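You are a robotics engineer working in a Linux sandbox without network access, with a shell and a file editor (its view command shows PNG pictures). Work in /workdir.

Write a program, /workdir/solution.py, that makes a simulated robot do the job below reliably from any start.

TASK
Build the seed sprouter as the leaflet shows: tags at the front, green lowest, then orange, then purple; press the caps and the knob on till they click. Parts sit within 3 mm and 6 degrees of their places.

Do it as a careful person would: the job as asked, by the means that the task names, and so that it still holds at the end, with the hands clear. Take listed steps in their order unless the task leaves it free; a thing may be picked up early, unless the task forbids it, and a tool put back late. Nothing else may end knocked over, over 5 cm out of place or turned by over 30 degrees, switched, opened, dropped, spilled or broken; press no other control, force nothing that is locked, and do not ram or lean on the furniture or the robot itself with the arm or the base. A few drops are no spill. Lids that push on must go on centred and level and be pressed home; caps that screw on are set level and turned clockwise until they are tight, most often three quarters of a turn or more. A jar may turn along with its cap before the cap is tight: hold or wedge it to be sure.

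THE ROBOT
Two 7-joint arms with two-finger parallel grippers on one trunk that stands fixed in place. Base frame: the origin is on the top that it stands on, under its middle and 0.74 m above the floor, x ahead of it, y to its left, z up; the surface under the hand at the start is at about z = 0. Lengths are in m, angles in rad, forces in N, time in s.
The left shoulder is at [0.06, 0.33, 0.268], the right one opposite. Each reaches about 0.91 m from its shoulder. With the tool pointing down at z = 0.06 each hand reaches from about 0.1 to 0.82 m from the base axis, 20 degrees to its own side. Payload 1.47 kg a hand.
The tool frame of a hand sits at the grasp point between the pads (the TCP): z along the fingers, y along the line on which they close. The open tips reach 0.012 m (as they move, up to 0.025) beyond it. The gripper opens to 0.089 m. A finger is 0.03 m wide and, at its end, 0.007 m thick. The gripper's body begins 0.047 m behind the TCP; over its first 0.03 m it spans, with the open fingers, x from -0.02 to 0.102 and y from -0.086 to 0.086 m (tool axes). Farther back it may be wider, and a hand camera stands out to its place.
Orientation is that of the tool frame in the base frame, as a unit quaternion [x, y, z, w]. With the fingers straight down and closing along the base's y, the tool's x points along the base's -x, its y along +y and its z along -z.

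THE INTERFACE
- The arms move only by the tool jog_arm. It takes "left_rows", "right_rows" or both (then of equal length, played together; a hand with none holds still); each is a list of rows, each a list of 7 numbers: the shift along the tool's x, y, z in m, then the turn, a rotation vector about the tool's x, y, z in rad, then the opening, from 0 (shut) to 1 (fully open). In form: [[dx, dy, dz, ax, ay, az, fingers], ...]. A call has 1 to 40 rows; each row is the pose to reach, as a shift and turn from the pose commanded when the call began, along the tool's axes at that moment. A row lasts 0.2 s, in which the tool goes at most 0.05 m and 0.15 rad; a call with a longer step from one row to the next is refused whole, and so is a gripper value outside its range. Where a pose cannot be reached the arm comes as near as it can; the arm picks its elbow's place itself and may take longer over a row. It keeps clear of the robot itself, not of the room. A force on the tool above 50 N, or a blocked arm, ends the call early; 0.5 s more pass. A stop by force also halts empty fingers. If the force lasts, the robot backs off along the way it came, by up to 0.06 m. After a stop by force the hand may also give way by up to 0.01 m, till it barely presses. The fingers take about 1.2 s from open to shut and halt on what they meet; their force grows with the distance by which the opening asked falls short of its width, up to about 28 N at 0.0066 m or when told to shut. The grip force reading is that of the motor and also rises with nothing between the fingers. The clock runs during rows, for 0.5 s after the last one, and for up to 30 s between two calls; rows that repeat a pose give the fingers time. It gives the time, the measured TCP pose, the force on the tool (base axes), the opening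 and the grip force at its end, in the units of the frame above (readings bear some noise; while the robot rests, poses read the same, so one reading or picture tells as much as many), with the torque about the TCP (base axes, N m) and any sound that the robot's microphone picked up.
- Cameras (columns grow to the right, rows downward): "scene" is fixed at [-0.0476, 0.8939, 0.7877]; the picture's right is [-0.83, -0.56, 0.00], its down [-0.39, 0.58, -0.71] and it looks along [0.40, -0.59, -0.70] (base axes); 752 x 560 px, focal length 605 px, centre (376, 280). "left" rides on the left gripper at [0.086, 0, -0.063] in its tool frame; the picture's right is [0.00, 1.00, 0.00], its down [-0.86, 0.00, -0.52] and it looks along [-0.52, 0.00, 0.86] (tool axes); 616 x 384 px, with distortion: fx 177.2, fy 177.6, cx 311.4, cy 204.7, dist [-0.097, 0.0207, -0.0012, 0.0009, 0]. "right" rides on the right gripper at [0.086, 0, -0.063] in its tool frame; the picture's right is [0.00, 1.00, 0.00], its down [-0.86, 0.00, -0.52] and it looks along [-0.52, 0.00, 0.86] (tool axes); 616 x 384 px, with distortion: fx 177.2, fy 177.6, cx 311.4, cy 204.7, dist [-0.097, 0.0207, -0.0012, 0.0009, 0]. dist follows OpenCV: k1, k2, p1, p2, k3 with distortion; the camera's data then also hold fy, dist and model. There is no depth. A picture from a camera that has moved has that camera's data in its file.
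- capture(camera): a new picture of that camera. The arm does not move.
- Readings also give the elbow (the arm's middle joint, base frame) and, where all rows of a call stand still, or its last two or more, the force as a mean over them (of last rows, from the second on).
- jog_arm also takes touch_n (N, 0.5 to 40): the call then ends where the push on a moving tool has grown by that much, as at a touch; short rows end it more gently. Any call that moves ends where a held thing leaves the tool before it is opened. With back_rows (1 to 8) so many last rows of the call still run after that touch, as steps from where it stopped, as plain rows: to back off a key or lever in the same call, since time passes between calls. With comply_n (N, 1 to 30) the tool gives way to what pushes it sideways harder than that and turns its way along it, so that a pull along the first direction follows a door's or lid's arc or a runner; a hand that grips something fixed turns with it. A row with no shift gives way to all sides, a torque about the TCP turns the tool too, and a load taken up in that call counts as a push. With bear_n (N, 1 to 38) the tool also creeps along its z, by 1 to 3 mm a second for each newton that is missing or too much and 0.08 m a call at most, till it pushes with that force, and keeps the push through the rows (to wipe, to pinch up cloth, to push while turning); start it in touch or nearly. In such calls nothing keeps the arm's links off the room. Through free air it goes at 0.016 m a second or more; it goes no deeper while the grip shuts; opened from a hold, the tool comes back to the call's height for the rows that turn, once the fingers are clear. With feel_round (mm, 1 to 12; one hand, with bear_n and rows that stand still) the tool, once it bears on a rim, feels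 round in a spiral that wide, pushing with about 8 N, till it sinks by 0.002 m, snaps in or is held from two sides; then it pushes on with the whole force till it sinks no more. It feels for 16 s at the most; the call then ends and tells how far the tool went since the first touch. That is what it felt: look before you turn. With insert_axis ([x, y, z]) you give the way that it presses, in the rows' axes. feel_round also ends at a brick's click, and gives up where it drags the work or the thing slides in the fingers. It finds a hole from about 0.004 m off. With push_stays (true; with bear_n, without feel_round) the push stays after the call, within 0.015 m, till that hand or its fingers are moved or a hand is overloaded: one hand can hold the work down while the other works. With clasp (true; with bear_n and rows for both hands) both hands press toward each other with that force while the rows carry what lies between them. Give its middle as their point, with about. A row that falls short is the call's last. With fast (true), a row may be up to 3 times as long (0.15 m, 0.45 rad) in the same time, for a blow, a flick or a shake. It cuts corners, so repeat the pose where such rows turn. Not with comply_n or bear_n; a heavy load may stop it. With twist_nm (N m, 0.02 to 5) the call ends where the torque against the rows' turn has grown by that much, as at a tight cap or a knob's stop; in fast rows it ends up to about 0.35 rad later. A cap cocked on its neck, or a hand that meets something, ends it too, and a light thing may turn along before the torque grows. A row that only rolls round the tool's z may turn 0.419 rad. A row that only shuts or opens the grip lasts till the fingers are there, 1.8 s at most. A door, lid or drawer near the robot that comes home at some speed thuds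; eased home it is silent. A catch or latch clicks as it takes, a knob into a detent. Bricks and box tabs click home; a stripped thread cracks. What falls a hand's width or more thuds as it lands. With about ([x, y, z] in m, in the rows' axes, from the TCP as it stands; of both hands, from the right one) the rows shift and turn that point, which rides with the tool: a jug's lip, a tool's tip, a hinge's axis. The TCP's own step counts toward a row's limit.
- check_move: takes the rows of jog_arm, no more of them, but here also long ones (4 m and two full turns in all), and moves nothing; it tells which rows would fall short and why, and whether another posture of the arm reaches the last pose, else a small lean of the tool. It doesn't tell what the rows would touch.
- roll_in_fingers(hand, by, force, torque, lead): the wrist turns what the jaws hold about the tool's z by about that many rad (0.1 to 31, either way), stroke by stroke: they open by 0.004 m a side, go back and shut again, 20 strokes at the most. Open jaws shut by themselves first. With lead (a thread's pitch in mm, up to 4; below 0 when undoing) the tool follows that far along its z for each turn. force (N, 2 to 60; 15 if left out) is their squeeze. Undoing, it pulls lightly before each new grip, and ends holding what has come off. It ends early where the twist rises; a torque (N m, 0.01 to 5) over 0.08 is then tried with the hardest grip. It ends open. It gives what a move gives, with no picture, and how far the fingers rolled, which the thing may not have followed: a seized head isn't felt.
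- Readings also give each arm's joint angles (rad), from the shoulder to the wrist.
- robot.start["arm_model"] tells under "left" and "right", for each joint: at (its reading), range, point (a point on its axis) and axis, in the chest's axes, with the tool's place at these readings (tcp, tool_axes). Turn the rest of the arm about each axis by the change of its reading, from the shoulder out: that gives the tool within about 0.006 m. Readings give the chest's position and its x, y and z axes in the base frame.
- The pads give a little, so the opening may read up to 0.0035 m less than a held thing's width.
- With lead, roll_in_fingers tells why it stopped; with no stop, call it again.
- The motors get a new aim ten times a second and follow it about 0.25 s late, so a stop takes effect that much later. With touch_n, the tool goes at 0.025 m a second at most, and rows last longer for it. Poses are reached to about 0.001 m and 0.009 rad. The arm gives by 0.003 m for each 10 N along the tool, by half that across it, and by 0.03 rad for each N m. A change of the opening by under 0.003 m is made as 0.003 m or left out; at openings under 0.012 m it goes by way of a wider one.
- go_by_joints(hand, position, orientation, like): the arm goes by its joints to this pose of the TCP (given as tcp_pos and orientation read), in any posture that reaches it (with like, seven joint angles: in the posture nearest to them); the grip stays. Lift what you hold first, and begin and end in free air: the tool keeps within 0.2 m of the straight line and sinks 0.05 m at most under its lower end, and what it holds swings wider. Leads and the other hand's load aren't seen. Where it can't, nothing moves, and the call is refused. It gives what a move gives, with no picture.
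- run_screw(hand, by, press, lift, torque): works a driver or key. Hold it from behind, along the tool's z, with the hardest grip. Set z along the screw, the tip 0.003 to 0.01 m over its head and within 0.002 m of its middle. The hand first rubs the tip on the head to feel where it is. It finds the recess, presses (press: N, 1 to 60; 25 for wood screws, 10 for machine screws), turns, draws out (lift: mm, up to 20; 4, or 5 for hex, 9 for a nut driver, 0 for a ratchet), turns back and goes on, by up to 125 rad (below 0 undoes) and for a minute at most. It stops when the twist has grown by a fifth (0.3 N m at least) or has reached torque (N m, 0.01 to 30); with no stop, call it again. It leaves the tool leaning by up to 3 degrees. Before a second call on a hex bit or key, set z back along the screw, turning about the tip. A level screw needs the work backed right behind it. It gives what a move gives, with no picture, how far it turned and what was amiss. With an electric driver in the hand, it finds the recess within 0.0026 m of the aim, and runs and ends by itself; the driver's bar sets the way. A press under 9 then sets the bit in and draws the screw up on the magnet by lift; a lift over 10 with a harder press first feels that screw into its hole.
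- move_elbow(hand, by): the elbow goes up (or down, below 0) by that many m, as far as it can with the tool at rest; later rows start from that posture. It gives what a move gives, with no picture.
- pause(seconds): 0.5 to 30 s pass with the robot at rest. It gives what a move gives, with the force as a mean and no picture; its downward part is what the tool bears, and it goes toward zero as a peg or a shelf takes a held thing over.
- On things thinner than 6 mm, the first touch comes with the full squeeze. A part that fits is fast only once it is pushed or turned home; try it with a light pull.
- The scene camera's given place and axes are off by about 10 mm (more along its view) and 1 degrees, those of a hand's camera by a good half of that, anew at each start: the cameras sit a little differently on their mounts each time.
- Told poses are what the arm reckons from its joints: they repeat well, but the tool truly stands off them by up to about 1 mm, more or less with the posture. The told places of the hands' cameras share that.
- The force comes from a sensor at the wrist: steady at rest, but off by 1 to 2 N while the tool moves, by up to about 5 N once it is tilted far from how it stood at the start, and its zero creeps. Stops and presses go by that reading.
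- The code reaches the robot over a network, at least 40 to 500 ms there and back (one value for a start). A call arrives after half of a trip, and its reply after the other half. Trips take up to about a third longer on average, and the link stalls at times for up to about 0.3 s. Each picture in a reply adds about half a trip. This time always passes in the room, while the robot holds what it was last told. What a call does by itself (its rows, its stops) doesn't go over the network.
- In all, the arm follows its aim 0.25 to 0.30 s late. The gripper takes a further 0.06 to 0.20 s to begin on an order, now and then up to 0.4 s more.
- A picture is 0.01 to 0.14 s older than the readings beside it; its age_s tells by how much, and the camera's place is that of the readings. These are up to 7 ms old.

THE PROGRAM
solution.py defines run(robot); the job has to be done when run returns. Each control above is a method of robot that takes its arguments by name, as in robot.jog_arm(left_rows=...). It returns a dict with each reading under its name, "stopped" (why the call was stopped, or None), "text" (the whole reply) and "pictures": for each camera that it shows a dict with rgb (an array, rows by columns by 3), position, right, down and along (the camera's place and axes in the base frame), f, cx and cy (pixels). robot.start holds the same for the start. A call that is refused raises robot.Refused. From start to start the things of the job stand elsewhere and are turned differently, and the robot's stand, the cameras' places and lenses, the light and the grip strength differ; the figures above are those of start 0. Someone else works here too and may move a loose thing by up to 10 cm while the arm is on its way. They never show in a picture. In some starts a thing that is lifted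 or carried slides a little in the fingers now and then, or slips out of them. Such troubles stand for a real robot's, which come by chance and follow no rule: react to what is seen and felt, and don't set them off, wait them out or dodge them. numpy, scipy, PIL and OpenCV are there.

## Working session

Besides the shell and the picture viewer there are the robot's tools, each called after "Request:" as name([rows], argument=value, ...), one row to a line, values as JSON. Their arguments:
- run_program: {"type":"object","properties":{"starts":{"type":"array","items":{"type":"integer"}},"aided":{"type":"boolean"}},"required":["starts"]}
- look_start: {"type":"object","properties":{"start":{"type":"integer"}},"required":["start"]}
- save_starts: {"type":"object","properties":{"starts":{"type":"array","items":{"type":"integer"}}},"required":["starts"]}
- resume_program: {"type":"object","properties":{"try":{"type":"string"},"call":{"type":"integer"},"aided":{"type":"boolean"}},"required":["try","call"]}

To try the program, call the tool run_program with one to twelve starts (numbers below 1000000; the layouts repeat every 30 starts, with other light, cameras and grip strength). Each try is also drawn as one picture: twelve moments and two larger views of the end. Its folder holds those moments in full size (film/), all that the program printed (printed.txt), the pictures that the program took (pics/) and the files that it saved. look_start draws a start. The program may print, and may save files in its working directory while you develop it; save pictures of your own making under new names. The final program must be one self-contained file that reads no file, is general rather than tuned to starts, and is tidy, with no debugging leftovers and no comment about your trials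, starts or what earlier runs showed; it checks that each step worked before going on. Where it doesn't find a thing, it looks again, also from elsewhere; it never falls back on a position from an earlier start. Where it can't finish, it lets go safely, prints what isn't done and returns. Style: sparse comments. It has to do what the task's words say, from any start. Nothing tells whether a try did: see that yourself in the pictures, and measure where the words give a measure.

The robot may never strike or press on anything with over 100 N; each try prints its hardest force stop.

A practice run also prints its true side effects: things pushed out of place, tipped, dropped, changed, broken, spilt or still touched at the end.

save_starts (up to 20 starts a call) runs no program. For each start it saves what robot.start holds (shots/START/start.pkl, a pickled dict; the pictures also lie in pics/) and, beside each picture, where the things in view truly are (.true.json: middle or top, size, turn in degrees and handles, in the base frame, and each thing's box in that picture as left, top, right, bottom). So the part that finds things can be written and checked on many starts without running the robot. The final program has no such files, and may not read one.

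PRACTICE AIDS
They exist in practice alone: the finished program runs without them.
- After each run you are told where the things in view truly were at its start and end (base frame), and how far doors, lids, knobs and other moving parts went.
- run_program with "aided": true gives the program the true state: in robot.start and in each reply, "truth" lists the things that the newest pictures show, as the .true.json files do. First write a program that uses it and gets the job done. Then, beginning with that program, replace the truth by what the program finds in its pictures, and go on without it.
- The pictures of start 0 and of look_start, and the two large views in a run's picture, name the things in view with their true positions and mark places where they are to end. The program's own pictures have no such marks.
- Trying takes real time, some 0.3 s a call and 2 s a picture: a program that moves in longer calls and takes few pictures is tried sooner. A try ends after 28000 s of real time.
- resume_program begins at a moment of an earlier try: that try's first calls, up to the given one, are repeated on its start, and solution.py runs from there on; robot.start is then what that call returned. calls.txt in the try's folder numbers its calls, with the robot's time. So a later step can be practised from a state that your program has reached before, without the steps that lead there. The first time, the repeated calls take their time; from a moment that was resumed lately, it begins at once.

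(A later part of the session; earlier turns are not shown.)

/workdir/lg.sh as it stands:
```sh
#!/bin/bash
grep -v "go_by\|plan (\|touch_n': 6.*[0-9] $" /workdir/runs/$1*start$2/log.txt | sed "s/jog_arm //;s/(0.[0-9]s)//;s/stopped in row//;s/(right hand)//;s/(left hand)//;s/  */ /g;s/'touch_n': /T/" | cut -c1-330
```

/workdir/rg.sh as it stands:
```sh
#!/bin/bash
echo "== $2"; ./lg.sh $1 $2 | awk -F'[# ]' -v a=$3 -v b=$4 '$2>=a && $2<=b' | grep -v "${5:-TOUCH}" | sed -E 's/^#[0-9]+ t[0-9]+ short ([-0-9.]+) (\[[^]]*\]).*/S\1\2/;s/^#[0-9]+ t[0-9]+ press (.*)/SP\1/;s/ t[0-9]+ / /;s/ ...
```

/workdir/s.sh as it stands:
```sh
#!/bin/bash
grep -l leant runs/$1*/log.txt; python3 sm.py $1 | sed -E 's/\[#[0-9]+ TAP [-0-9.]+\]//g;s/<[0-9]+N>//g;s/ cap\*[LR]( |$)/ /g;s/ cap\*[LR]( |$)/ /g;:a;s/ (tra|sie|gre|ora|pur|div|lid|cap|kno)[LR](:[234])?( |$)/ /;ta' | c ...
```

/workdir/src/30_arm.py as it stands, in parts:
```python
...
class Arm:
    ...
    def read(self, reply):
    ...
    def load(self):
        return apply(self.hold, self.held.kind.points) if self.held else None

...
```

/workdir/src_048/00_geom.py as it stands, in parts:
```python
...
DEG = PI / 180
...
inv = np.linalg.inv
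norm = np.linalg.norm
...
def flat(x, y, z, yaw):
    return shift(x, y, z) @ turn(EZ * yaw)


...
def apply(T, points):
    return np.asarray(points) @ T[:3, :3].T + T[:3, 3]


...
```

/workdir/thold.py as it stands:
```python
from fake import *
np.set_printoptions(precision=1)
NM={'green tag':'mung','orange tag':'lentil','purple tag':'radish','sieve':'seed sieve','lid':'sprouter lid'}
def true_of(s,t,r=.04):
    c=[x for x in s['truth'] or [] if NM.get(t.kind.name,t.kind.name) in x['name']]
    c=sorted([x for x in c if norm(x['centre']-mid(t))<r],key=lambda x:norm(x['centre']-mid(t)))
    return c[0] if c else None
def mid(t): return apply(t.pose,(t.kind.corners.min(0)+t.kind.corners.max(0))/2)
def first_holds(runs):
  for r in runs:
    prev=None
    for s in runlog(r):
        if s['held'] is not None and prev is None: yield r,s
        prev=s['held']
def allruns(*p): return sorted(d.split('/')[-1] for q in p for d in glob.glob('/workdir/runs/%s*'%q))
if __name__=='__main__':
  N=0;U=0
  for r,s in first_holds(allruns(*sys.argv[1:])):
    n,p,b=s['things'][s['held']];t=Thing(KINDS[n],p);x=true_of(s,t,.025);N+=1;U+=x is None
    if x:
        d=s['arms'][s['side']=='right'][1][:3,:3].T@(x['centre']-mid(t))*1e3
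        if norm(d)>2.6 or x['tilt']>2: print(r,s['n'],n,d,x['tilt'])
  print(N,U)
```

Request:
run_program(starts=[177,179,183,187,188,189,190,191,192,193,194,195], aided=true)

```text
start 177: the program ran to its end; ended at 1086 s after 484 calls; force stops 0; side effects: none; picture: runs/051_start177/film.png
truly, at the start (base frame, m): sprouter basin middle [0.391, 0.037, 0.023], turned -85.0 degrees; sprouting tray middle [0.306, 0.222, 0.021], turned -89.0 degrees; seed sieve middle [0.315, -0.115, 0.014], turned -90.0 degrees; sieve divider middle [0.395, -0.348, 0.017], turned -104.0 degrees; mung tag middle [0.494, -0.283, 0.019], turned -104.0 degrees; sprouting tray middle [0.486, 0.258, 0.021], turned -98.0 degrees; seed sieve middle [0.455, -0.128, 0.014], turned -82.0 degrees; sieve divider middle [0.434, -0.358, 0.017], turned -104.0 degrees; lentil tag middle [0.417, -0.264, 0.019], turned -104.0 degrees; seed sieve middle [0.152, -0.062, 0.014], turned 173.0 degrees; sieve divider middle [0.473, -0.368, 0.017], turned -104.0 degrees; radish tag middle [0.456, -0.274, 0.019], turned -104.0 degrees; sprouting tray middle [0.236, 0.464, 0.021], turned 68.0 degrees; sprouter lid middle [0.443, 0.414, 0.013], turned -163.0 degrees; siphon cap middle [0.326, -0.231, 0.008], turned 114.0 degrees; siphon cap middle [0.106, 0.119, 0.008], turned -45.0 degrees
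truly, at the end (base frame, m): sprouter basin middle [0.391, 0.037, 0.023], turned -85.0 degrees; sprouting tray middle [0.379, 0.036, 0.06], turned -85.0 degrees; seed sieve middle [0.391, 0.038, 0.057], turned -85.0 degrees; sieve divider middle [0.391, 0.037, 0.06], turned -85.0 degrees; mung tag middle [0.314, 0.031, 0.064], turned 95.0 degrees; sprouting tray middle [0.378, 0.036, 0.095], turned -85.0 degrees; seed sieve middle [0.392, 0.036, 0.092], turned -85.0 degrees; sieve divider middle [0.392, 0.036, 0.095], turned -85.0 degrees; lentil tag middle [0.313, 0.031, 0.099], turned 95.0 degrees; seed sieve middle [0.39, 0.037, 0.127], turned -85.0 degrees; sieve divider middle [0.39, 0.037, 0.13], turned -85.0 degrees; radish tag middle [0.313, 0.031, 0.134], turned -85.0 degrees; sprouting tray middle [0.378, 0.036, 0.13], turned -85.0 degrees; sprouter lid middle [0.39, 0.037, 0.157], turned 95.0 degrees; siphon cap middle [0.419, 0.013, 0.091], turned -146.0 degrees; siphon cap middle [0.419, 0.013, 0.126], turned -177.0 degrees
The sprouter is built.

start 179: the program ran to its end; ended at 1361 s after 594 calls; force stops 0; side effects: none; picture: runs/051_start179/film.png
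truly, at the start (base frame, m): sprouter basin middle [0.5, -0.06, 0.023], turned 180.0 degrees; sprouting tray middle [0.641, 0.132, 0.021], turned -165.0 degrees; seed sieve middle [0.369, 0.191, 0.014], turned 55.0 degrees; sieve divider middle [0.169, -0.064, 0.017], turned 173.0 degrees; mung tag middle [0.246, -0.153, 0.019], turned 173.0 degrees; sprouting tray middle [0.711, -0.07, 0.021], turned -154.0 degrees; seed sieve middle [0.171, -0.245, 0.014], turned 86.0 degrees; sieve divider middle [0.165, -0.103, 0.017], turned 173.0 degrees; lentil tag middle [0.256, -0.074, 0.019], turned 173.0 degrees; seed sieve middle [0.182, 0.047, 0.014], turned -157.0 degrees; sieve divider middle [0.16, -0.143, 0.017], turned 173.0 degrees; radish tag middle [0.251, -0.114, 0.019], turned 173.0 degrees; sprouting tray middle [0.83, 0.153, 0.021], turned 92.0 degrees; sprouter lid middle [0.872, -0.161, 0.013], turned 1.0 degrees; siphon cap middle [0.355, 0.011, 0.008], turned -107.0 degrees; siphon cap middle [0.443, -0.168, 0.008], turned -164.0 degrees
truly, at the end (base frame, m): sprouter basin middle [0.5, -0.06, 0.023], turned -180.0 degrees; sprouting tray middle [0.5, -0.049, 0.095], turned 180.0 degrees; seed sieve middle [0.5, -0.06, 0.057], turned 180.0 degrees; mung tag middle [0.5, 0.017, 0.064], turned 180.0 degrees; sprouting tray middle [0.5, -0.048, 0.06], turned 180.0 degrees; seed sieve middle [0.5, -0.062, 0.127], turned 180.0 degrees; lentil tag middle [0.501, 0.017, 0.099], turned 0.0 degrees; seed sieve middle [0.501, -0.061, 0.092], turned 180.0 degrees; radish tag middle [0.501, 0.017, 0.134], turned 0.0 degrees; sprouting tray middle [0.501, -0.049, 0.13], turned 180.0 degrees; sprouter lid middle [0.501, -0.061, 0.157], turned 90.0 degrees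; siphon cap middle [0.475, -0.087, 0.126], turned 0.0 degrees; lid knob middle [0.501, -0.061, 0.167], turned 176.0 degrees; leaflet middle [0.519, -0.339, 0.133], turned 178.0 degrees; leaflet middle [0.52, -0.692, 0.133], turned 0.0 degrees
Setback: the sieve does not go in.
The sprouter is built.

start 183: the program ran to its end; ended at 1390 s after 609 calls; force stops 0; side effects: none; picture: runs/051_start183/film.png
truly, at the start (base frame, m): sprouter basin middle [0.369, 0.06, 0.023], turned -84.0 degrees; sprouting tray middle [0.324, 0.221, 0.021], turned -88.0 degrees; seed sieve middle [0.329, -0.123, 0.014], turned 68.0 degrees; sieve divider middle [0.544, -0.327, 0.017], turned -87.0 degrees; mung tag middle [0.62, -0.236, 0.019], turned -87.0 degrees; sprouting tray middle [0.495, 0.217, 0.021], turned -91.0 degrees; seed sieve middle [0.493, -0.136, 0.014], turned -91.0 degrees; sieve divider middle [0.584, -0.325, 0.017], turned -87.0 degrees; lentil tag middle [0.54, -0.24, 0.019], turned -87.0 degrees; seed sieve middle [0.422, -0.31, 0.014], turned -63.0 degrees; sieve divider middle [0.624, -0.323, 0.017], turned -87.0 degrees; radish tag middle [0.58, -0.238, 0.019], turned -87.0 degrees; sprouting tray middle [0.268, 0.389, 0.021], turned 26.0 degrees; sprouter lid middle [0.56, 0.428, 0.013], turned 82.0 degrees; siphon cap middle [0.513, 0.014, 0.008], turned -26.0 degrees; siphon cap middle [0.193, 0.032, 0.008], turned -178.0 degrees
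truly, at the end (base frame, m): sprouter basin middle [0.369, 0.06, 0.023], turned -84.0 degrees; sprouting tray middle [0.357, 0.059, 0.06], turned -84.0 degrees; seed sieve middle [0.37, 0.06, 0.057], turned -84.0 degrees; sieve divider middle [0.37, 0.06, 0.06], turned 96.0 degrees; mung tag middle [0.292, 0.052, 0.064], turned 95.0 degrees; sprouting tray middle [0.357, 0.058, 0.095], turned -84.0 degrees; seed sieve middle [0.37, 0.06, 0.092], turned -84.0 degrees; sieve divider middle [0.37, 0.06, 0.095], turned 96.0 degrees; lentil tag middle [0.292, 0.052, 0.099], turned -84.0 degrees; seed sieve middle [0.37, 0.06, 0.127], turned -85.0 degrees; sieve divider middle [0.37, 0.06, 0.13], turned 95.0 degrees; radish tag middle [0.293, 0.052, 0.134], turned 96.0 degrees; sprouting tray middle [0.357, 0.059, 0.13], turned -84.0 degrees; sprouter lid middle [0.369, 0.06, 0.157], turned 6.0 degrees; siphon cap middle [0.398, 0.036, 0.126], turned 164.0 degrees; siphon cap middle [0.398, 0.036, 0.091], turned 150.0 degrees
Setback: the cap left the fingers.
Setback: the divider left the fingers.
The sprouter is built.

start 187: the program ran to its end; ended at 1600 s after 650 calls; force stops 0; side effects: none; picture: runs/051_start187/film.png
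truly, at the start (base frame, m): sprouter basin middle [0.41, 0.157, 0.023], turned -88.0 degrees; sprouting tray middle [0.245, 0.324, 0.021], turned 165.0 degrees; seed sieve middle [0.127, 0.095, 0.014], turned -94.0 degrees; sieve divider middle [0.455, -0.234, 0.017], turned -86.0 degrees; mung tag middle [0.528, -0.142, 0.019], turned -86.0 degrees; sprouting tray middle [0.483, 0.364, 0.021], turned -88.0 degrees; seed sieve middle [0.466, -0.009, 0.014], turned -19.0 degrees; sieve divider middle [0.495, -0.231, 0.017], turned -86.0 degrees; lentil tag middle [0.448, -0.147, 0.019], turned -86.0 degrees; seed sieve middle [0.232, -0.134, 0.014], turned -79.0 degrees; sieve divider middle [0.535, -0.228, 0.017], turned -86.0 degrees; radish tag middle [0.488, -0.144, 0.019], turned -86.0 degrees; sprouting tray middle [0.239, 0.591, 0.021], turned 166.0 degrees; sprouter lid middle [0.608, 0.51, 0.013], turned -103.0 degrees; siphon cap middle [0.409, 0.503, 0.008], turned 179.0 degrees; siphon cap middle [0.35, 0.504, 0.008], turned 82.0 degrees
truly, at the end (base frame, m): sprouter basin middle [0.41, 0.157, 0.023], turned -88.0 degrees; sprouting tray middle [0.398, 0.157, 0.095], turned -88.0 degrees; seed sieve middle [0.411, 0.156, 0.092], turned -88.0 degrees; mung tag middle [0.332, 0.155, 0.064], turned -88.0 degrees; sprouting tray middle [0.398, 0.157, 0.06], turned -88.0 degrees; seed sieve middle [0.41, 0.157, 0.057], turned -88.0 degrees; lentil tag middle [0.333, 0.155, 0.099], turned -88.0 degrees; seed sieve middle [0.412, 0.157, 0.127], turned -88.0 degrees; sieve divider middle [0.412, 0.157, 0.13], turned -88.0 degrees; radish tag middle [0.333, 0.155, 0.134], turned -88.0 degrees; sprouting tray middle [0.399, 0.157, 0.13], turned -88.0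 degrees; sprouter lid middle [0.411, 0.158, 0.157], turned -178.0 degrees; siphon cap middle [0.438, 0.132, 0.126], turned -126.0 degrees; siphon cap middle [0.438, 0.132, 0.091], turned 171.0 degrees; siphon cap middle [0.437, 0.132, 0.056], turned -170.0 degrees; lid knob middle [0.411, 0.158, 0.167], turned 8.0 degrees
Setback: the green tag does not go in.
Setback: the tray left the fingers.
Setback: the sieve left the fingers.
The sprouter is built.

start 188: the program ran to its end; ended at 1122 s after 506 calls; force stops 0; side effects: none; picture: runs/051_start188/film.png
truly, at the start (base frame, m): sprouter basin middle [0.447, 0.165, 0.023], turned -80.0 degrees; sprouting tray middle [0.266, 0.354, 0.021], turned -119.0 degrees; seed sieve middle [0.187, 0.135, 0.014], turned 10.0 degrees; sieve divider middle [0.488, -0.266, 0.017], turned -66.0 degrees; mung tag middle [0.526, -0.154, 0.019], turned -66.0 degrees; sprouting tray middle [0.488, 0.325, 0.021], turned -90.0 degrees; seed sieve middle [0.425, -0.015, 0.014], turned -73.0 degrees; sieve divider middle [0.525, -0.25, 0.017], turned -66.0 degrees; lentil tag middle [0.453, -0.187, 0.019], turned -66.0 degrees; seed sieve middle [0.237, -0.124, 0.014], turned -88.0 degrees; sieve divider middle [0.561, -0.234, 0.017], turned -66.0 degrees; radish tag middle [0.489, -0.171, 0.019], turned -66.0 degrees; sprouting tray middle [0.307, 0.569, 0.021], turned -115.0 degrees; sprouter lid middle [0.496, 0.522, 0.013], turned -33.0 degrees; siphon cap middle [0.306, 0.053, 0.008], turned -14.0 degrees; siphon cap middle [0.479, 0.413, 0.008], turned 143.0 degrees
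truly, at the end (base frame, m): sprouter basin middle [0.447, 0.165, 0.023], turned -80.0 degrees; sprouting tray middle [0.434, 0.164, 0.095], turned -80.0 degrees; seed sieve middle [0.446, 0.167, 0.092], turned -80.0 degrees; sieve divider middle [0.447, 0.166, 0.13], turned 100.0 degrees; sprouting tray middle [0.435, 0.164, 0.06], turned -80.0 degrees; seed sieve middle [0.447, 0.166, 0.057], turned -80.0 degrees; sieve divider middle [0.446, 0.167, 0.095], turned -80.0 degrees; lentil tag middle [0.371, 0.153, 0.099], turned 100.0 degrees; seed sieve middle [0.446, 0.166, 0.127], turned -80.0 degrees; radish tag middle [0.369, 0.153, 0.134], turned 100.0 degrees; sprouting tray middle [0.434, 0.164, 0.13], turned -80.0 degrees; sprouter lid middle [0.445, 0.167, 0.157], turned -80.0 degrees; siphon cap middle [0.477, 0.145, 0.091], turned 133.0 degrees; siphon cap middle [0.476, 0.145, 0.126], turned 157.0 degrees; siphon cap middle [0.477, 0.145, 0.056], turned -145.0 degrees; lid knob middle [0.445, 0.167, 0.167], turned -179.0 degrees
The sprouter is built.

start 189: the program ran to its end; ended at 1618 s after 753 calls; force stops 0; side effects: none; picture: runs/051_start189/film.png
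truly, at the start (base frame, m): sprouter basin middle [0.38, 0.186, 0.023], turned 91.0 degrees; sprouting tray middle [0.282, 0.373, 0.021], turned 180.0 degrees; seed sieve middle [0.239, 0.052, 0.014], turned -91.0 degrees; sieve divider middle [0.373, -0.15, 0.017], turned -108.0 degrees; mung tag middle [0.476, -0.091, 0.019], turned -108.0 degrees; sprouting tray middle [0.433, 0.37, 0.021], turned -86.0 degrees; seed sieve middle [0.383, 0.032, 0.014], turned -86.0 degrees; sieve divider middle [0.411, -0.162, 0.017], turned -108.0 degrees; lentil tag middle [0.4, -0.067, 0.019], turned -108.0 degrees; seed sieve middle [0.193, -0.114, 0.014], turned -53.0 degrees; sieve divider middle [0.449, -0.174, 0.017], turned -108.0 degrees; radish tag middle [0.438, -0.079, 0.019], turned -108.0 degrees; sprouting tray middle [0.166, 0.593, 0.021], turned -37.0 degrees; sprouter lid middle [0.415, 0.548, 0.013], turned -143.0 degrees; siphon cap middle [0.241, 0.193, 0.008], turned 51.0 degrees; siphon cap middle [0.186, 0.151, 0.008], turned -143.0 degrees
truly, at the end (base frame, m): sprouter basin middle [0.38, 0.186, 0.023], turned 91.0 degrees; sprouting tray middle [0.394, 0.186, 0.095], turned 91.0 degrees; seed sieve middle [0.381, 0.186, 0.092], turned 91.0 degrees; mung tag middle [0.458, 0.187, 0.064], turned 91.0 degrees; sprouting tray middle [0.393, 0.186, 0.06], turned 91.0 degrees; seed sieve middle [0.381, 0.185, 0.057], turned 91.0 degrees; lentil tag middle [0.459, 0.187, 0.099], turned 91.0 degrees; seed sieve middle [0.382, 0.186, 0.127], turned 91.0 degrees; sieve divider middle [0.382, 0.186, 0.13], turned -89.0 degrees; radish tag middle [0.459, 0.187, 0.134], turned -89.0 degrees; sprouting tray middle [0.394, 0.186, 0.13], turned 91.0 degrees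; sprouter lid middle [0.381, 0.186, 0.157], turned -89.0 degrees; lid knob middle [0.381, 0.186, 0.167], turned 48.0 degrees
Setback: the purple tag left the fingers.
Setback: the divider left the fingers.
Setback: the lid left the fingers.
Setback: the knob does not go in.
The sprouter is built.

start 190: the program ran to its end; ended at 1013 s after 495 calls; force stops 0; side effects: none; picture: runs/051_start190/film.png
truly, at the start (base frame, m): sprouter basin middle [0.42, 0.265, 0.023], turned 0.0 degrees; sprouting tray middle [0.278, 0.447, 0.021], turned -35.0 degrees; seed sieve middle [0.299, 0.076, 0.014], turned -95.0 degrees; sieve divider middle [0.453, -0.106, 0.017], turned -87.0 degrees; mung tag middle [0.528, -0.014, 0.019], turned -87.0 degrees; sprouting tray middle [0.493, 0.433, 0.021], turned -90.0 degrees; seed sieve middle [0.462, 0.106, 0.014], turned 161.0 degrees; sieve divider middle [0.493, -0.103, 0.017], turned -87.0 degrees; lentil tag middle [0.448, -0.019, 0.019], turned -87.0 degrees; seed sieve middle [0.306, -0.095, 0.014], turned -78.0 degrees; sieve divider middle [0.533, -0.101, 0.017], turned -87.0 degrees; radish tag middle [0.488, -0.017, 0.019], turned -87.0 degrees; sprouting tray middle [0.294, 0.684, 0.021], turned 44.0 degrees; sprouter lid middle [0.521, 0.624, 0.013], turned -26.0 degrees; siphon cap middle [0.229, 0.306, 0.008], turned -36.0 degrees; siphon cap middle [0.306, 0.195, 0.008], turned -138.0 degrees
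truly, at the end (base frame, m): sprouter basin middle [0.42, 0.265, 0.023], turned 0.0 degrees; sprouting tray middle [0.42, 0.253, 0.095], turned 0.0 degrees; seed sieve middle [0.42, 0.265, 0.092], turned 0.0 degrees; mung tag middle [0.419, 0.188, 0.064], turned 0.0 degrees; sprouting tray middle [0.42, 0.253, 0.06], turned 0.0 degrees; seed sieve middle [0.42, 0.266, 0.057], turned 0.0 degrees; sieve divider middle [0.42, 0.265, 0.095], turned 0.0 degrees; lentil tag middle [0.419, 0.187, 0.099], turned 0.0 degrees; seed sieve middle [0.42, 0.265, 0.127], turned 0.0 degrees; sieve divider middle [0.42, 0.265, 0.13], turned -180.0 degrees; radish tag middle [0.419, 0.187, 0.134], turned 0.0 degrees; sprouting tray middle [0.42, 0.253, 0.13], turned 0.0 degrees; sprouter lid middle [0.42, 0.266, 0.157], turned 90.0 degrees; lid knob middle [0.42, 0.266, 0.167], turned 70.0 degrees
The sprouter is built.

start 191: the program ran to its end; ended at 1324 s after 605 calls; force stops 0; side effects: none; picture: runs/051_start191/film.png
truly, at the start (base frame, m): sprouter basin middle [0.368, 0.221, 0.023], turned 178.0 degrees; sprouting tray middle [0.241, 0.417, 0.021], turned -98.0 degrees; seed sieve middle [0.265, 0.035, 0.014], turned -90.0 degrees; sieve divider middle [0.397, -0.172, 0.017], turned -114.0 degrees; mung tag middle [0.506, -0.125, 0.019], turned -114.0 degrees; sprouting tray middle [0.418, 0.378, 0.021], turned -86.0 degrees; seed sieve middle [0.429, 0.03, 0.014], turned -137.0 degrees; sieve divider middle [0.434, -0.188, 0.017], turned -114.0 degrees; lentil tag middle [0.433, -0.092, 0.019], turned -114.0 degrees; seed sieve middle [0.23, -0.138, 0.014], turned -74.0 degrees; sieve divider middle [0.47, -0.204, 0.017],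 turned -114.0 degrees; radish tag middle [0.469, -0.109, 0.019], turned -114.0 degrees; sprouting tray middle [0.278, 0.633, 0.021], turned -87.0 degrees; sprouter lid middle [0.555, 0.558, 0.013], turned -45.0 degrees; siphon cap middle [0.266, 0.278, 0.008], turned 107.0 degrees; siphon cap middle [0.113, 0.018, 0.008], turned -177.0 degrees
truly, at the end (base frame, m): sprouter basin middle [0.368, 0.221, 0.023], turned 178.0 degrees; sprouting tray middle [0.369, 0.234, 0.095], turned 178.0 degrees; seed sieve middle [0.369, 0.221, 0.092], turned 178.0 degrees; sieve divider middle [0.368, 0.221, 0.06], turned 178.0 degrees; mung tag middle [0.372, 0.299, 0.064], turned -2.0 degrees; sprouting tray middle [0.369, 0.233, 0.06], turned 178.0 degrees; seed sieve middle [0.368, 0.221, 0.057], turned 178.0 degrees; sieve divider middle [0.369, 0.221, 0.095], turned 178.0 degrees; lentil tag middle [0.372, 0.299, 0.099], turned 178.0 degrees; seed sieve middle [0.369, 0.22, 0.127], turned 178.0 degrees; sieve divider middle [0.369, 0.22, 0.13], turned 178.0 degrees; radish tag middle [0.372, 0.299, 0.134], turned 178.0 degrees; sprouting tray middle [0.369, 0.233, 0.13], turned 178.0 degrees; sprouter lid middle [0.369, 0.22, 0.157], turned -92.0 degrees; siphon cap middle [0.342, 0.196, 0.126], turned 129.0 degrees; siphon cap middle [0.342, 0.196, 0.091], turned 121.0 degrees
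The sprouter is built.

start 192: the program ran to its end; ended at 1712 s after 715 calls; force stops 0; side effects: none; picture: runs/051_start192/film.png
truly, at the start (base frame, m): sprouter basin middle [0.379, -0.033, 0.023], turned -79.0 degrees; sprouting tray middle [0.313, 0.125, 0.021], turned -90.0 degrees; seed sieve middle [0.144, -0.113, 0.014], turned 157.0 degrees; sieve divider middle [0.437, -0.372, 0.017], turned -100.0 degrees; mung tag middle [0.531, -0.3, 0.019], turned -100.0 degrees; sprouting tray middle [0.488, 0.125, 0.021], turned -90.0 degrees; seed sieve middle [0.445, -0.188, 0.014], turned -92.0 degrees; sieve divider middle [0.477, -0.379, 0.017], turned -100.0 degrees; lentil tag middle [0.453, -0.286, 0.019], turned -100.0 degrees; seed sieve middle [0.283, -0.334, 0.014], turned -58.0 degrees; sieve divider middle [0.516, -0.386, 0.017], turned -100.0 degrees; radish tag middle [0.492, -0.293, 0.019], turned -100.0 degrees; sprouting tray middle [0.329, 0.361, 0.021], turned 32.0 degrees; sprouter lid middle [0.508, 0.319, 0.013], turned -83.0 degrees; siphon cap middle [0.359, 0.23, 0.008], turned 158.0 degrees; siphon cap middle [0.532, -0.006, 0.008], turned 2.0 degrees
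truly, at the end (base frame, m): sprouter basin middle [0.379, -0.033, 0.023], turned -79.0 degrees; sprouting tray middle [0.367, -0.036, 0.06], turned -79.0 degrees; seed sieve middle [0.38, -0.033, 0.092], turned -79.0 degrees; mung tag middle [0.303, -0.048, 0.064], turned -79.0 degrees; sprouting tray middle [0.368, -0.036, 0.095], turned -79.0 degrees; seed sieve middle [0.38, -0.033, 0.057], turned -79.0 degrees; seed sieve middle [0.38, -0.032, 0.127], turned -79.0 degrees; radish tag middle [0.304, -0.048, 0.134], turned -79.0 degrees; sprouting tray middle [0.368, -0.035, 0.13], turned -79.0 degrees; sprouter lid middle [0.38, -0.034, 0.157], turned -169.0 degrees; siphon cap middle [0.41, -0.054, 0.091], turned -139.0 degrees; siphon cap middle [0.41, -0.054, 0.126], turned 112.0 degrees; lid knob middle [0.38, -0.034, 0.167], turned 144.0 degrees; slotted parts board middle [0.48, -0.354, 0.007], turned -100.0 degrees
Setback: the cap left the fingers.
Setback: the divider left the fingers.
Setback: the divider does not go in.
The sprouter is built.

start 193: the program ran to its end; ended at 1261 s after 573 calls; force stops 0; side effects: none; picture: runs/051_start193/film.png
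truly, at the start (base frame, m): sprouter basin middle [0.453, 0.151, 0.023], turned -82.0 degrees; sprouting tray middle [0.317, 0.338, 0.021], turned -92.0 degrees; seed sieve middle [0.257, 0.049, 0.014], turned -177.0 degrees; sieve divider middle [0.5, -0.224, 0.017], turned -98.0 degrees; mung tag middle [0.591, -0.148, 0.019], turned -98.0 degrees; sprouting tray middle [0.486, 0.323, 0.021], turned -85.0 degrees; seed sieve middle [0.48, -0.021, 0.014], turned 108.0 degrees; sieve divider middle [0.54, -0.229, 0.017], turned -98.0 degrees; lentil tag middle [0.512, -0.137, 0.019], turned -98.0 degrees; seed sieve middle [0.253, -0.104, 0.014], turned -93.0 degrees; sieve divider middle [0.579, -0.234, 0.017], turned -98.0 degrees; radish tag middle [0.551, -0.143, 0.019], turned -98.0 degrees; sprouting tray middle [0.277, 0.512, 0.021], turned -75.0 degrees; sprouter lid middle [0.547, 0.523, 0.013], turned -7.0 degrees; siphon cap middle [0.314, 0.227, 0.008], turned -143.0 degrees; siphon cap middle [0.292, 0.126, 0.008], turned 5.0 degrees
truly, at the end (base frame, m): sprouter basin middle [0.453, 0.151, 0.023], turned -82.0 degrees; sprouting tray middle [0.442, 0.15, 0.095], turned -82.0 degrees; seed sieve middle [0.454, 0.153, 0.092], turned -82.0 degrees; sieve divider middle [0.454, 0.151, 0.06], turned -82.0 degrees; mung tag middle [0.376, 0.141, 0.064], turned 98.0 degrees; sprouting tray middle [0.441, 0.15, 0.06], turned -82.0 degrees; seed sieve middle [0.454, 0.152, 0.057], turned -82.0 degrees; sieve divider middle [0.455, 0.153, 0.095], turned -82.0 degrees; lentil tag middle [0.377, 0.141, 0.099], turned 98.0 degrees; seed sieve middle [0.455, 0.152, 0.127], turned -82.0 degrees; sieve divider middle [0.455, 0.152, 0.13], turned 98.0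 degrees; radish tag middle [0.378, 0.142, 0.134], turned -82.0 degrees; sprouting tray middle [0.442, 0.151, 0.13], turned -82.0 degrees; sprouter lid middle [0.454, 0.152, 0.157], turned -82.0 degrees; siphon cap middle [0.484, 0.13, 0.126], turned 107.0 degrees; siphon cap middle [0.483, 0.13, 0.056], turned -134.0 degrees
Setback: the fingers missed the lid.
The sprouter is built.

start 194: the program ran to its end; ended at 1221 s after 546 calls; force stops 0; side effects: none; picture: runs/051_start194/film.png
truly, at the start (base frame, m): sprouter basin middle [0.421, 0.158, 0.023], turned 0.0 degrees; sprouting tray middle [0.272, 0.366, 0.021], turned 5.0 degrees; seed sieve middle [0.311, -0.015, 0.014], turned -98.0 degrees; sieve divider middle [0.434, -0.238, 0.017], turned -87.0 degrees; mung tag middle [0.51, -0.148, 0.019], turned -87.0 degrees; sprouting tray middle [0.451, 0.338, 0.021], turned -77.0 degrees; seed sieve middle [0.453, -0.019, 0.014], turned -100.0 degrees; sieve divider middle [0.473, -0.237, 0.017], turned -87.0 degrees; lentil tag middle [0.43, -0.151, 0.019], turned -87.0 degrees; seed sieve middle [0.309, -0.154, 0.014], turned -106.0 degrees; sieve divider middle [0.513, -0.235, 0.017], turned -87.0 degrees; radish tag middle [0.47, -0.15, 0.019], turned -87.0 degrees; sprouting tray middle [0.243, 0.55, 0.021], turned -15.0 degrees; sprouter lid middle [0.549, 0.567, 0.013], turned 114.0 degrees; siphon cap middle [0.246, 0.218, 0.008], turned 87.0 degrees; siphon cap middle [0.299, 0.11, 0.008], turned 177.0 degrees
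truly, at the end (base frame, m): sprouter basin middle [0.421, 0.158, 0.023], turned 0.0 degrees; sprouting tray middle [0.422, 0.146, 0.095], turned 0.0 degrees; seed sieve middle [0.422, 0.159, 0.092], turned 0.0 degrees; mung tag middle [0.421, 0.081, 0.064], turned 180.0 degrees; sprouting tray middle [0.421, 0.146, 0.06], turned 0.0 degrees; seed sieve middle [0.422, 0.159, 0.057], turned 0.0 degrees; lentil tag middle [0.422, 0.08, 0.099], turned 0.0 degrees; seed sieve middle [0.422, 0.158, 0.127], turned 0.0 degrees; sieve divider middle [0.422, 0.158, 0.13], turned 0.0 degrees; radish tag middle [0.421, 0.081, 0.134], turned 180.0 degrees; sprouting tray middle [0.421, 0.146, 0.13], turned 0.0 degrees; sprouter lid middle [0.421, 0.158, 0.157], turned 180.0 degrees; lid knob middle [0.421, 0.158, 0.167], turned 103.0 degrees; slotted parts board middle [0.472, -0.212, 0.007], turned -87.0 degrees
The sprouter is built.

start 195: the program ran to its end; ended at 1147 s after 491 calls; force stops 0; side effects: none; picture: runs/051_start195/film.png
truly, at the start (base frame, m): sprouter basin middle [0.405, -0.256, 0.023], turned 173.0 degrees; sprouting tray middle [0.279, -0.076, 0.021], turned 86.0 degrees; seed sieve middle [0.322, -0.424, 0.014], turned 74.0 degrees; sieve divider middle [0.425, -0.62, 0.017], turned -90.0 degrees; mung tag middle [0.505, -0.533, 0.019], turned -90.0 degrees; sprouting tray middle [0.45, -0.067, 0.021], turned -86.0 degrees; seed sieve middle [0.67, -0.583, 0.014], turned 72.0 degrees; sieve divider middle [0.465, -0.62, 0.017], turned -90.0 degrees; lentil tag middle [0.425, -0.533, 0.019], turned -90.0 degrees; seed sieve middle [0.279, -0.577, 0.014], turned -93.0 degrees; sieve divider middle [0.505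, -0.62, 0.017], turned -90.0 degrees; radish tag middle [0.465, -0.533, 0.019], turned -90.0 degrees; sprouting tray middle [0.276, 0.148, 0.021], turned 5.0 degrees; sprouter lid middle [0.531, 0.123, 0.013], turned -177.0 degrees; siphon cap middle [0.29, -0.314, 0.008], turned -29.0 degrees; siphon cap middle [0.382, 0.118, 0.008], turned -121.0 degrees
truly, at the end (base frame, m): sprouter basin middle [0.405, -0.256, 0.023], turned 173.0 degrees; sprouting tray middle [0.408, -0.243, 0.095], turned 173.0 degrees; seed sieve middle [0.406, -0.256, 0.057], turned 173.0 degrees; mung tag middle [0.415, -0.178, 0.064], turned -7.0 degrees; sprouting tray middle [0.407, -0.243, 0.06], turned 173.0 degrees; seed sieve middle [0.408, -0.255, 0.127], turned 173.0 degrees; sieve divider middle [0.407, -0.256, 0.095], turned -7.0 degrees; seed sieve middle [0.407, -0.256, 0.092], turned 173.0 degrees; sieve divider middle [0.408, -0.255, 0.13], turned 173.0 degrees; radish tag middle [0.416, -0.177, 0.134], turned -7.0 degrees; sprouting tray middle [0.408, -0.243, 0.13], turned 173.0 degrees; sprouter lid middle [0.408, -0.255, 0.157], turned 83.0 degrees; siphon cap middle [0.377, -0.278, 0.056], turned 133.0 degrees; siphon cap middle [0.378, -0.278, 0.091], turned 48.0 degrees; lid knob middle [0.408, -0.255, 0.167], turned 28.0 degrees; slotted parts board middle [0.465, -0.595, 0.007], turned -90.0 degrees
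The sprouter is built.
```

```bash
cd /workdir; ./s.sh 051 | cut -c1-420; grep -h GONE runs/051*/log.txt; python3 - <<'E'
import pickle
S=pickle.load(open('/workdir/runs/051_start195/shots.pkl','rb'))
for x in S[-1]['truth']: print({k:v for k,v in x.items() if k in('name','centre','yaw','size','tilt')})
print(S[-1]['truth'][0].keys())
E
```

```text
051_start177 labelTrue cap*R t1086
051_start179 labelTrue cap*R sieR:20(22.4){#370 0.63 -1 4 -5}{#385 0.62 -0 8 -11}{#391 0.45 -5 9 8}[#420 sieve does not go in] sieL[moved #432 11 0.00] t1361
051_start183 labelTrue cap*L cap*L<thud>[#138 cap left the fingers]^x[found z12 t0 e33 t88] cap*L[moved #152 24 3.14] capR:5 divR<thud>[#507 divider left the fingers]^x[found z14 t90 e1 t90] div*R t1390
051_start187 labelTrue kno*R cap*R traL{#167 0.46 0 0 -2} greR:20(13.6)[#279 green tag does not go in] traR:4{#335 0.74 -0 8 -29}{#337 0.78 1 7 -28} traL<thud>[#444 tray left the fingers]^x[found z21 t0 e0 t0] sieL[#483 sieve left the fingers]^x[found z14 t0 e0 t0] divR:6(5.9) knoL:4(1.6) t1600
051_start188 labelTrue cap*R cap*L[moved #128 7 0.01] traL{#256 0.60 -0 4 3} t1122
051_start189 labelTrue kno*R cap*R traL{#171 0.80 1 8 -3}{#173 0.77 0 8 -2} sieL(1.9) capL:6 sieL{#408 0.97 -1 7 -9}{#410 0.97 0 7 -8} purL[#485 purple tag left the fingers]^x[found z2 t90 e0 t90] pur*R pur*L divR<thud>[#560 divider left the fingers]^x[found z14 t90 e1 t90] div*L lidL[#626 lid left the fingers]^x[found z13 t0 e0 t0] knoR:20(11.4)[#715 knob does not go in] knoL[moved #725 13 0.00] t1618
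051_start190 labelTrue cap*R t1014
051_start191 labelTrue kno*L^x[found z12 t0]^x[found z7 t90 e1 t90]^x[found z7 t90 e1 t90] cap*L traL:3{#444 0.47 -1 -1 17} t1324
051_start192 labelTrue cap*R<thud>[#69 cap left the fingers]^x[found z12 t0 e56 t88] cap*R[moved #85 24 3.14] cap*R^x[found z7 t90 e1 t88][moved #152 45 2.44] greR:5 divR[#326 divider left the fingers]^x[found z17 t0 e0 t4] divR:20(26.9)[#393 divider does not go in]^x[found z11 t0 e0 t0] divL(5.1) t1712
051_start193 labelTrue cap*R capR:6 lidL[#503 fingers missed the lid] lidL^x[found z13 t0 e0 t0][moved #521 89 0.00] t1261
051_start194 labelTrue kno*L cap*R traL{#169 0.50 -1 1 -2} purR:9 knoL(1.6) t1221
051_start195 labelTrue cap*L traR:3{#153 0.40 0 1 -5} capR:2(5.1) traR{#365 0.33 -1 0 1} t1146
{'name': 'sprouter basin', 'centre': [0.405, -0.256, 0.023], 'size': [0.144, 0.144, 0.046], 'yaw': 173.0, 'tilt': 0}
{'name': 'sprouting tray', 'centre': [0.408, -0.243, 0.095], 'size': [0.116, 0.141, 0.042], 'yaw': 174.0, 'tilt': 0}
{'name': 'seed sieve', 'centre': [0.406, -0.256, 0.057], 'size': [0.102, 0.102, 0.028], 'yaw': 173.0, 'tilt': 0}
{'name': 'sieve divider', 'centre': [0.405, -0.256, 0.06], 'size': [0.098, 0.003, 0.022], 'yaw': -7.0, 'tilt': 0}
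{'name': 'mung tag', 'centre': [0.415, -0.178, 0.064], 'size': [0.034, 0.003, 0.026], 'yaw': -7.0, 'tilt': 0}
{'name': 'sprouting tray', 'centre': [0.407, -0.243, 0.06], 'size': [0.116, 0.141, 0.042], 'yaw': 173.0, 'tilt': 0}
{'name': 'seed sieve', 'centre': [0.407, -0.256, 0.127], 'size': [0.102, 0.102, 0.028], 'yaw': 173.0, 'tilt': 0}
{'name': 'sieve divider', 'centre': [0.407, -0.256, 0.095], 'size': [0.098, 0.003, 0.022], 'yaw': -6.0, 'tilt': 0}
{'name': 'lentil tag', 'centre': [0.415, -0.178, 0.099], 'size': [0.034, 0.003, 0.026], 'yaw': 174.0, 'tilt': 0}
{'name': 'seed sieve', 'centre': [0.407, -0.256, 0.092], 'size': [0.102, 0.102, 0.028], 'yaw': 174.0, 'tilt': 0}
{'name': 'sieve divider', 'centre': [0.407, -0.256, 0.13], 'size': [0.098, 0.003, 0.022], 'yaw': 173.0, 'tilt': 0}
{'name': 'radish tag', 'centre': [0.416, -0.178, 0.134], 'size': [0.034, 0.003, 0.026], 'yaw': -7.0, 'tilt': 0}
{'name': 'sprouting tray', 'centre': [0.408, -0.243, 0.13], 'size': [0.116, 0.141, 0.042], 'yaw': 173.0, 'tilt': 0}
{'name': 'sprouter lid', 'centre': [0.407, -0.255, 0.157], 'size': [0.116, 0.116, 0.025], 'yaw': 83.0, 'tilt': 0}
{'name': 'siphon cap', 'centre': [0.378, -0.278, 0.126], 'size': [0.015, 0.015, 0.024], 'yaw': 57.0, 'tilt': 0}
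{'name': 'siphon cap', 'centre': [0.377, -0.278, 0.056], 'size': [0.015, 0.015, 0.024], 'yaw': 133.0, 'tilt': 0}
dict_keys(['name', 'centre', 'size', 'yaw', 'tilt', 'foot_top_z'])
```

```bash
cd /workdir && cat > tacc.py <<'E'
from thold import *
np.set_printoptions(precision=1)
LOC={'sprouting tray':(0,-.0125),'seed sieve':(0,0),'sieve divider':(0,0),'mung tag':(0,-.0778),'lentil tag':(0,-.0778),'radish tag':(0,-.0778),'sprouter lid':(0,0),'lid knob':(0,0),'siphon cap':(.026,.026)}
A={}
for r in allruns(*sys.argv[1:]):
    try: S=pickle.load(open('runs/%s/shots.pkl'%r,'rb'))
    except Exception: continue
    if not S[-1].get('truth') or 'is built' not in open('runs/%s/printed.txt'%r).read(): continue
    got={}
    for s in S[-8:]:
        b=[x for x in s['truth'] if x['name']=='sprouter basin']
        if not b: continue
        B=flat(*b[0]['centre'][:2],0,b[0]['yaw']*DEG)
        for x in s['truth']:
            if x['name'] in LOC:
                d=(apply(inv(B),x['centre'])[:2]-LOC[x['name']])*1e3
                if norm(d)<8 and x['centre'][2]<.168: got[(x['name'],round((x['centre'][2]-.06)/.035))]=d
    for k,d in got.items(): A.setdefault(k,[]).append((r,d))
for k in sorted(A):
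    D=np.array([d for r,d in A[k]]);n=norm(D,axis=1)
    print(k,len(D),'mean',D.mean(0),'sd',D.std(0),'pct',np.percentile(n,[50,90,100]),[(r,d) for r,d in A[k] if norm(d)>2.9])
E
python3 tacc.py 03 04 05
```

```text
('lentil tag', 1) 70 mean [-0.2  0.2] sd [0.8 0.8] pct [1.  1.8 2.7] []
('mung tag', 0) 71 mean [-0.2 -0. ] sd [0.7 0.6] pct [0.8 1.3 1.8] []
('radish tag', 2) 71 mean [-0.2  0.1] sd [0.9 0.9] pct [1.  1.8 2.5] []
('seed sieve', 0) 71 mean [-0.1  0.3] sd [0.7 0.6] pct [1.  1.4 2.2] []
('seed sieve', 1) 71 mean [-0.3  0.3] sd [0.7 0.7] pct [1.  1.4 2.2] []
('seed sieve', 2) 71 mean [-0.3  0.4] sd [0.8 0.9] pct [1. 2. 3.] [('032_start44', array([0., 3.]))]
('sieve divider', 0) 71 mean [-0.1  0.3] sd [0.8 0.7] pct [1.  1.4 2.2] []
('sieve divider', 1) 71 mean [-0.2  0.4] sd [0.6 0.7] pct [1.  1.4 2.2] []
('sieve divider', 2) 71 mean [-0.3  0.4] sd [0.8 1. ] pct [1.  2.2 3.6] [('032_start44', array([-1.,  3.])), ('038_start153', array([-1.7,  3.2]))]
('siphon cap', 0) 52 mean [-0.1  0.2] sd [0.4 0.5] pct [0.7 1.  1.3] []
('siphon cap', 1) 40 mean [-0.   0.2] sd [0.5 0.7] pct [0.7 1.6 2. ] []
('siphon cap', 2) 64 mean [-0.1  0.3] sd [0.6 0.8] pct [0.7 1.6 2.1] []
('sprouter lid', 3) 71 mean [-0.1  0.3] sd [0.7 0.9] pct [1.  2.  2.2] []
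('sprouting tray', 0) 71 mean [-0.1  0.2] sd [0.5 0.4] pct [0.6 0.9 1.3] []
('sprouting tray', 1) 71 mean [-0.1  0.3] sd [0.6 0.7] pct [0.7 1.6 2.1] []
('sprouting tray', 2) 71 mean [-0.1  0.3] sd [0.6 0.8] pct [0.8 1.6 2.1] []
```

```bash
cd /workdir && ./rg.sh 051 179 355 445 'TOUCH\|rate' | cut -c1-900; ./rg.sh 051 187 215 300 'TOUCH\|rate' | cut -c1-900
```

```text
== 179
#356 refine basin 0.897 [ 0.05 -0.25 -0.68]
#356 confirm 0.886 [ 0.74 0.17 0.95 8.55 11.67 -3.19]
#356 plan sieve right 6.066 True [ 0.5 -0.06 0.11]
#360 seen 2.666 0.002
#362 refine sieve 0.982 [-0.21 0.06 -4.12]
#370 hold 0.629 [-0.69 3.78 -4.91]
#370 refine basin 0.956 [ 1.02 2.37 -0.4 ]
S26.661[0.89 0.04] S26.461[ 0.69 -0.46] S26.761[0.59 0.94] S26.661[-0.51 0.04] S25.961[-0.61 -0.76] S26.661[-0.61 1.04] #385 hold 0.617 [ -0.01 7.57 -10.61]
#385 refine basin 0.0 [0. 0. 0.]
#391 hold 0.449 [-4.52 9.41 7.92]
#391 refine basin 0.946 [ 0. -0.27 0.26]
S23.932[ 0.37 -0.33] S24.332[0.27 1.27] S23.232[ 0.27 -1.73] S24.032[-0.53 0.37] S23.732[1.37 0.77] S23.132[-0.73 -1.33] S23.232[ 1.67 -0.73] S23.932[-0.53 1.77] S23.632[0.77 2.37] S22.432[-0.03 -2.73] S22.532[ 1.07 -1.83] S23.932[-0.43 2.77] S23.432[-2.03 0.07] S22.432[-1.43 -1.83] #420 TROUBLE the sieve does not go in
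#426 down 12.332
#428 plan sieve left 0.114 True [ 0.5 -0.06 0.11]
#432 seen 10.504 0.001
#432 plan sieve left 0.112 True [ 0.5 -0.06 0.11]
#434 seen 0.28 0.001
#436 refine sieve 0.966 [-0.22 0.09 1.44]
#443 hold 0.765 [-0.45 -0.06 -1.64]
#443 refine basin 0.84 [-0.02 -2.47 -0.66]
S0.054[ 0.24 -0.51] 
== 187
SP[-3. 2.9 10.6] 2.802 SP[-5.4 4.2 16. ] 2.702 #217 left {} pos [436. 130.4 78.9] F [-6.1, 4.2, 16.8] w 0.015 heard: snap
SP[-6.1 4.2 16.8] 1.802 #220 plan green tag right 0.234 True [0.33 0.15 0.05]
#222 seen 0.248 0.001
#224 refine green tag 0.911 [ 0.08 -0.45 2.07]
#235 refine basin 0.964 [-0.73 -0.24 -0.07]
S5.8[0.02 0.02] S6.0[ 0.02 -1.08] S14.8[-0.28 1.42] S13.5[-0.58 0.02] S13.4[0.42 0.22] S13.4[ 0.92 -1.28] #250 refine basin 0.969 [0.07 0.38 0.65]
S5.8[0.44 0.23] S5.7[ 0.34 -0.37] S13.9[-0.46 0.63] S13.2[-0.46 0.03] S14.2[0.44 1.13] S13.3[ 0.84 -0.67] S5.9[-0.06 -0.87] S14.7[2.04 1.03] S14.7[-0.36 2.43] S13.3[ 0.24 -1.57] S14.1[-1.36 0.83] S5.7[-1.26 -0.37] S14.8[0.64 2.33] S13.6[-0.36 -1.87] #279 TROUBLE the green tag does not go in
#283 down 5.7
#285 plan green tag left 0.038 True [0.33 0.15 0.05]
#288 seen 0.43 0.007
#291 refine green tag 0.949 [-0. -0.03 -4.25]
#298 refine basin 0.939 [ 0.42 -0.42 0.81]
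S7.7[ 0.82 -0.05] 
```

```bash
cd /workdir && ./rg.sh 051 189 650 753 'TOUCH\|rate' | cut -c1-700; ./rg.sh 051 192 318 425 'TOUCH\|rate' | cut -c1-700
```

```text
== 189
#651 hold 0.988 [-0.16 -0.45 -7.6 ]
#651 refine basin 0.833 [-0.15 -1.57 -0.22]
S0.246[-0.4 -0.19] #656 refine basin 0.902 [ 0.45 -0.27 -0.38]
#656 confirm 0.99 [-0.07 0.76 0.2 -2.76 -7.61 0.14]
#656 plan knob right 0.28 True [0.38 0.19 0.16]
#658 mouth 0.989 False 0.157
#658 seen 0.661 0.0
#660 refine knob 0.919 [ 0.13 -0.06 -37.92]
#671 refine basin 0.878 [-2.72 -1.84 -1.52]
S11.702[ 1.04 -0.44] S11.602[-0.56 -0.04] S11.602[1.14 0.46] S11.602[ 0.14 -1.04] S11.802[-0.36 1.06] S11.902[-1.06 -0.94] #686 refine basin 0.867 [ 1.33 -0.6 -0.81]
S11.702[0.47 0.12] S11.802[-0.83 0.32] S11.702[ 0.07 -0.98] S11.702[1.27 0.42] S11.602[-0.03 1.82] S11.802[-1.13 -0.48] S11.602[ 1.17 -0.68] S11.502[-2.23 0.72] S11.702[-1.23 1.52] S11.602[1.27 1.32] S11.702[2.37 0.52] S11.402[-2.13 -0.58] S11.302[-0.53 -1.98] S11.402[ 2.37 -1.28] #715 TROUBLE the knob does not go in
#719 down -2.198
#721 plan knob left 0.003 True [0.38 0.18 0.16]
#725 mouth 1.0 False 0.151
#725 seen 13.252 0.0
#725 plan knob left 0.007 True [0.38 0.18 0.16]
#727 mouth 1.011 False 0.15
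#727 seen 1.694 0.0
#729 refine knob 0.949 [ 0.29 -0.29 -11.25]
#736 refine basin 0.91 [1.54 0.53 0.71]
S1.4[ 0.11 -0.55] SP[-0.2 -0.5 4.1] 3.038 SP[-0.7 -0.2 5.9] 3.038 SP[-0.6 0.9 7.5] 2.938 SP[-3.5 0.8 12. ] 2.738 SP[-4.6 1.2 14.1] 2.738 SP[-5.6 3.7 18. ] 2.638 SP[-5.1 2.8 19.1] 2.538 #746 left {} pos [383.6 185.5 186.9] F [-9.3, 3.4, 22.6] w 0.024 heard: snap
SP[-9.3 3.4 22.6] 1.538 #753 end
== 192
#319 seen 0.534 0.0
#321 refine divider 0.852 [-0.12 0.6 2.87]
#326 right {} pos [ 441.5 -351.8 99.8] F [-0.3, -0.2, 0.6] w 0.0 4 : the held thing left the tool
#326 TROUBLE the divider left the fingers
#328 FELL [ 438.17 -371.67 66.21]
#330 overlook 0.438 -0.372 
#330 looks (0.39, [438, -363, 24]) (0.36, [438, -372, 17]) (0.14, [471, -411, 24])
#338 looks (0.54, [438, -372, 17]) (0.06, [429, -371, 15])
#338 EXAMINE 4 0.74
#338 find_part [ 437. -371. 17.] tilt 0 err [-0. -0. -0.] true tilt 4 (6.2s)
#338 plan divider right 0.309 True [ 0.38 -0.03 0.05]
#340 seen 0.513 0.0
#342 refine divider 0.949 [-0. -0.66 3.64]
#349 refine basin 0.739 [ 0.75 -0.56 0.18]
S17.4[0.54 0.09] S11.7[0.34 1.59] S17.3[ 0.34 -1.11] S11.6[-0.56 -0.21] S18.0[ 1.84 -0.11] S18.5[1.14 1.09] #364 refine basin 0.667 [ 0.2 -0.25 1.62]
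S17.0[ 0.02 -0.07] S11.8[0.32 1.43] S17.4[ 0.52 -0.87] S11.5[-0.38 0.63] S18.1[1.12 1.03] S16.8[-0.58 -0.37] S26.3[ 1.12 -0.17] S26.3[-1.48 1.73] S17.4[ 0.42 -1.77] S16.4[-0.28 2.63] S26.5[ 1.12 -1.27] S17.8[-1.78 -0.07] S17.0[-0.78 -1.57] S26.9[1.22 2.73] #393 TROUBLE the divider does not go in
#397 down 11.1
#399 FELL [300. 150. 0.]
#402 overlook 0.3 0.15 
#402 looks (0.69, [300, 150, 11]) (0.33, [447, -30, 21]) (0.3, [435, -3, 12])
#410 looks (0.54, [301, 151, 11]) (0.13, [296, 145, 2]) (0, [379, -33, 68])
#410 EXAMINE 4 1.035
#410 find_part [300. 150. 11.] tilt 0 err [-0. 0. 0.] true tilt 0 (4.9s)
#410 plan divider left 0.094 True [ 0.38 -0.03 0.05]
#412 seen 0.129 0.0
#414 refine divider 0.969 [ 0. -0.03 1.15]
#421 refine basin 0.832 [-0.34 -0.78 0.79]
S5.1[0.54 0.31] 
```

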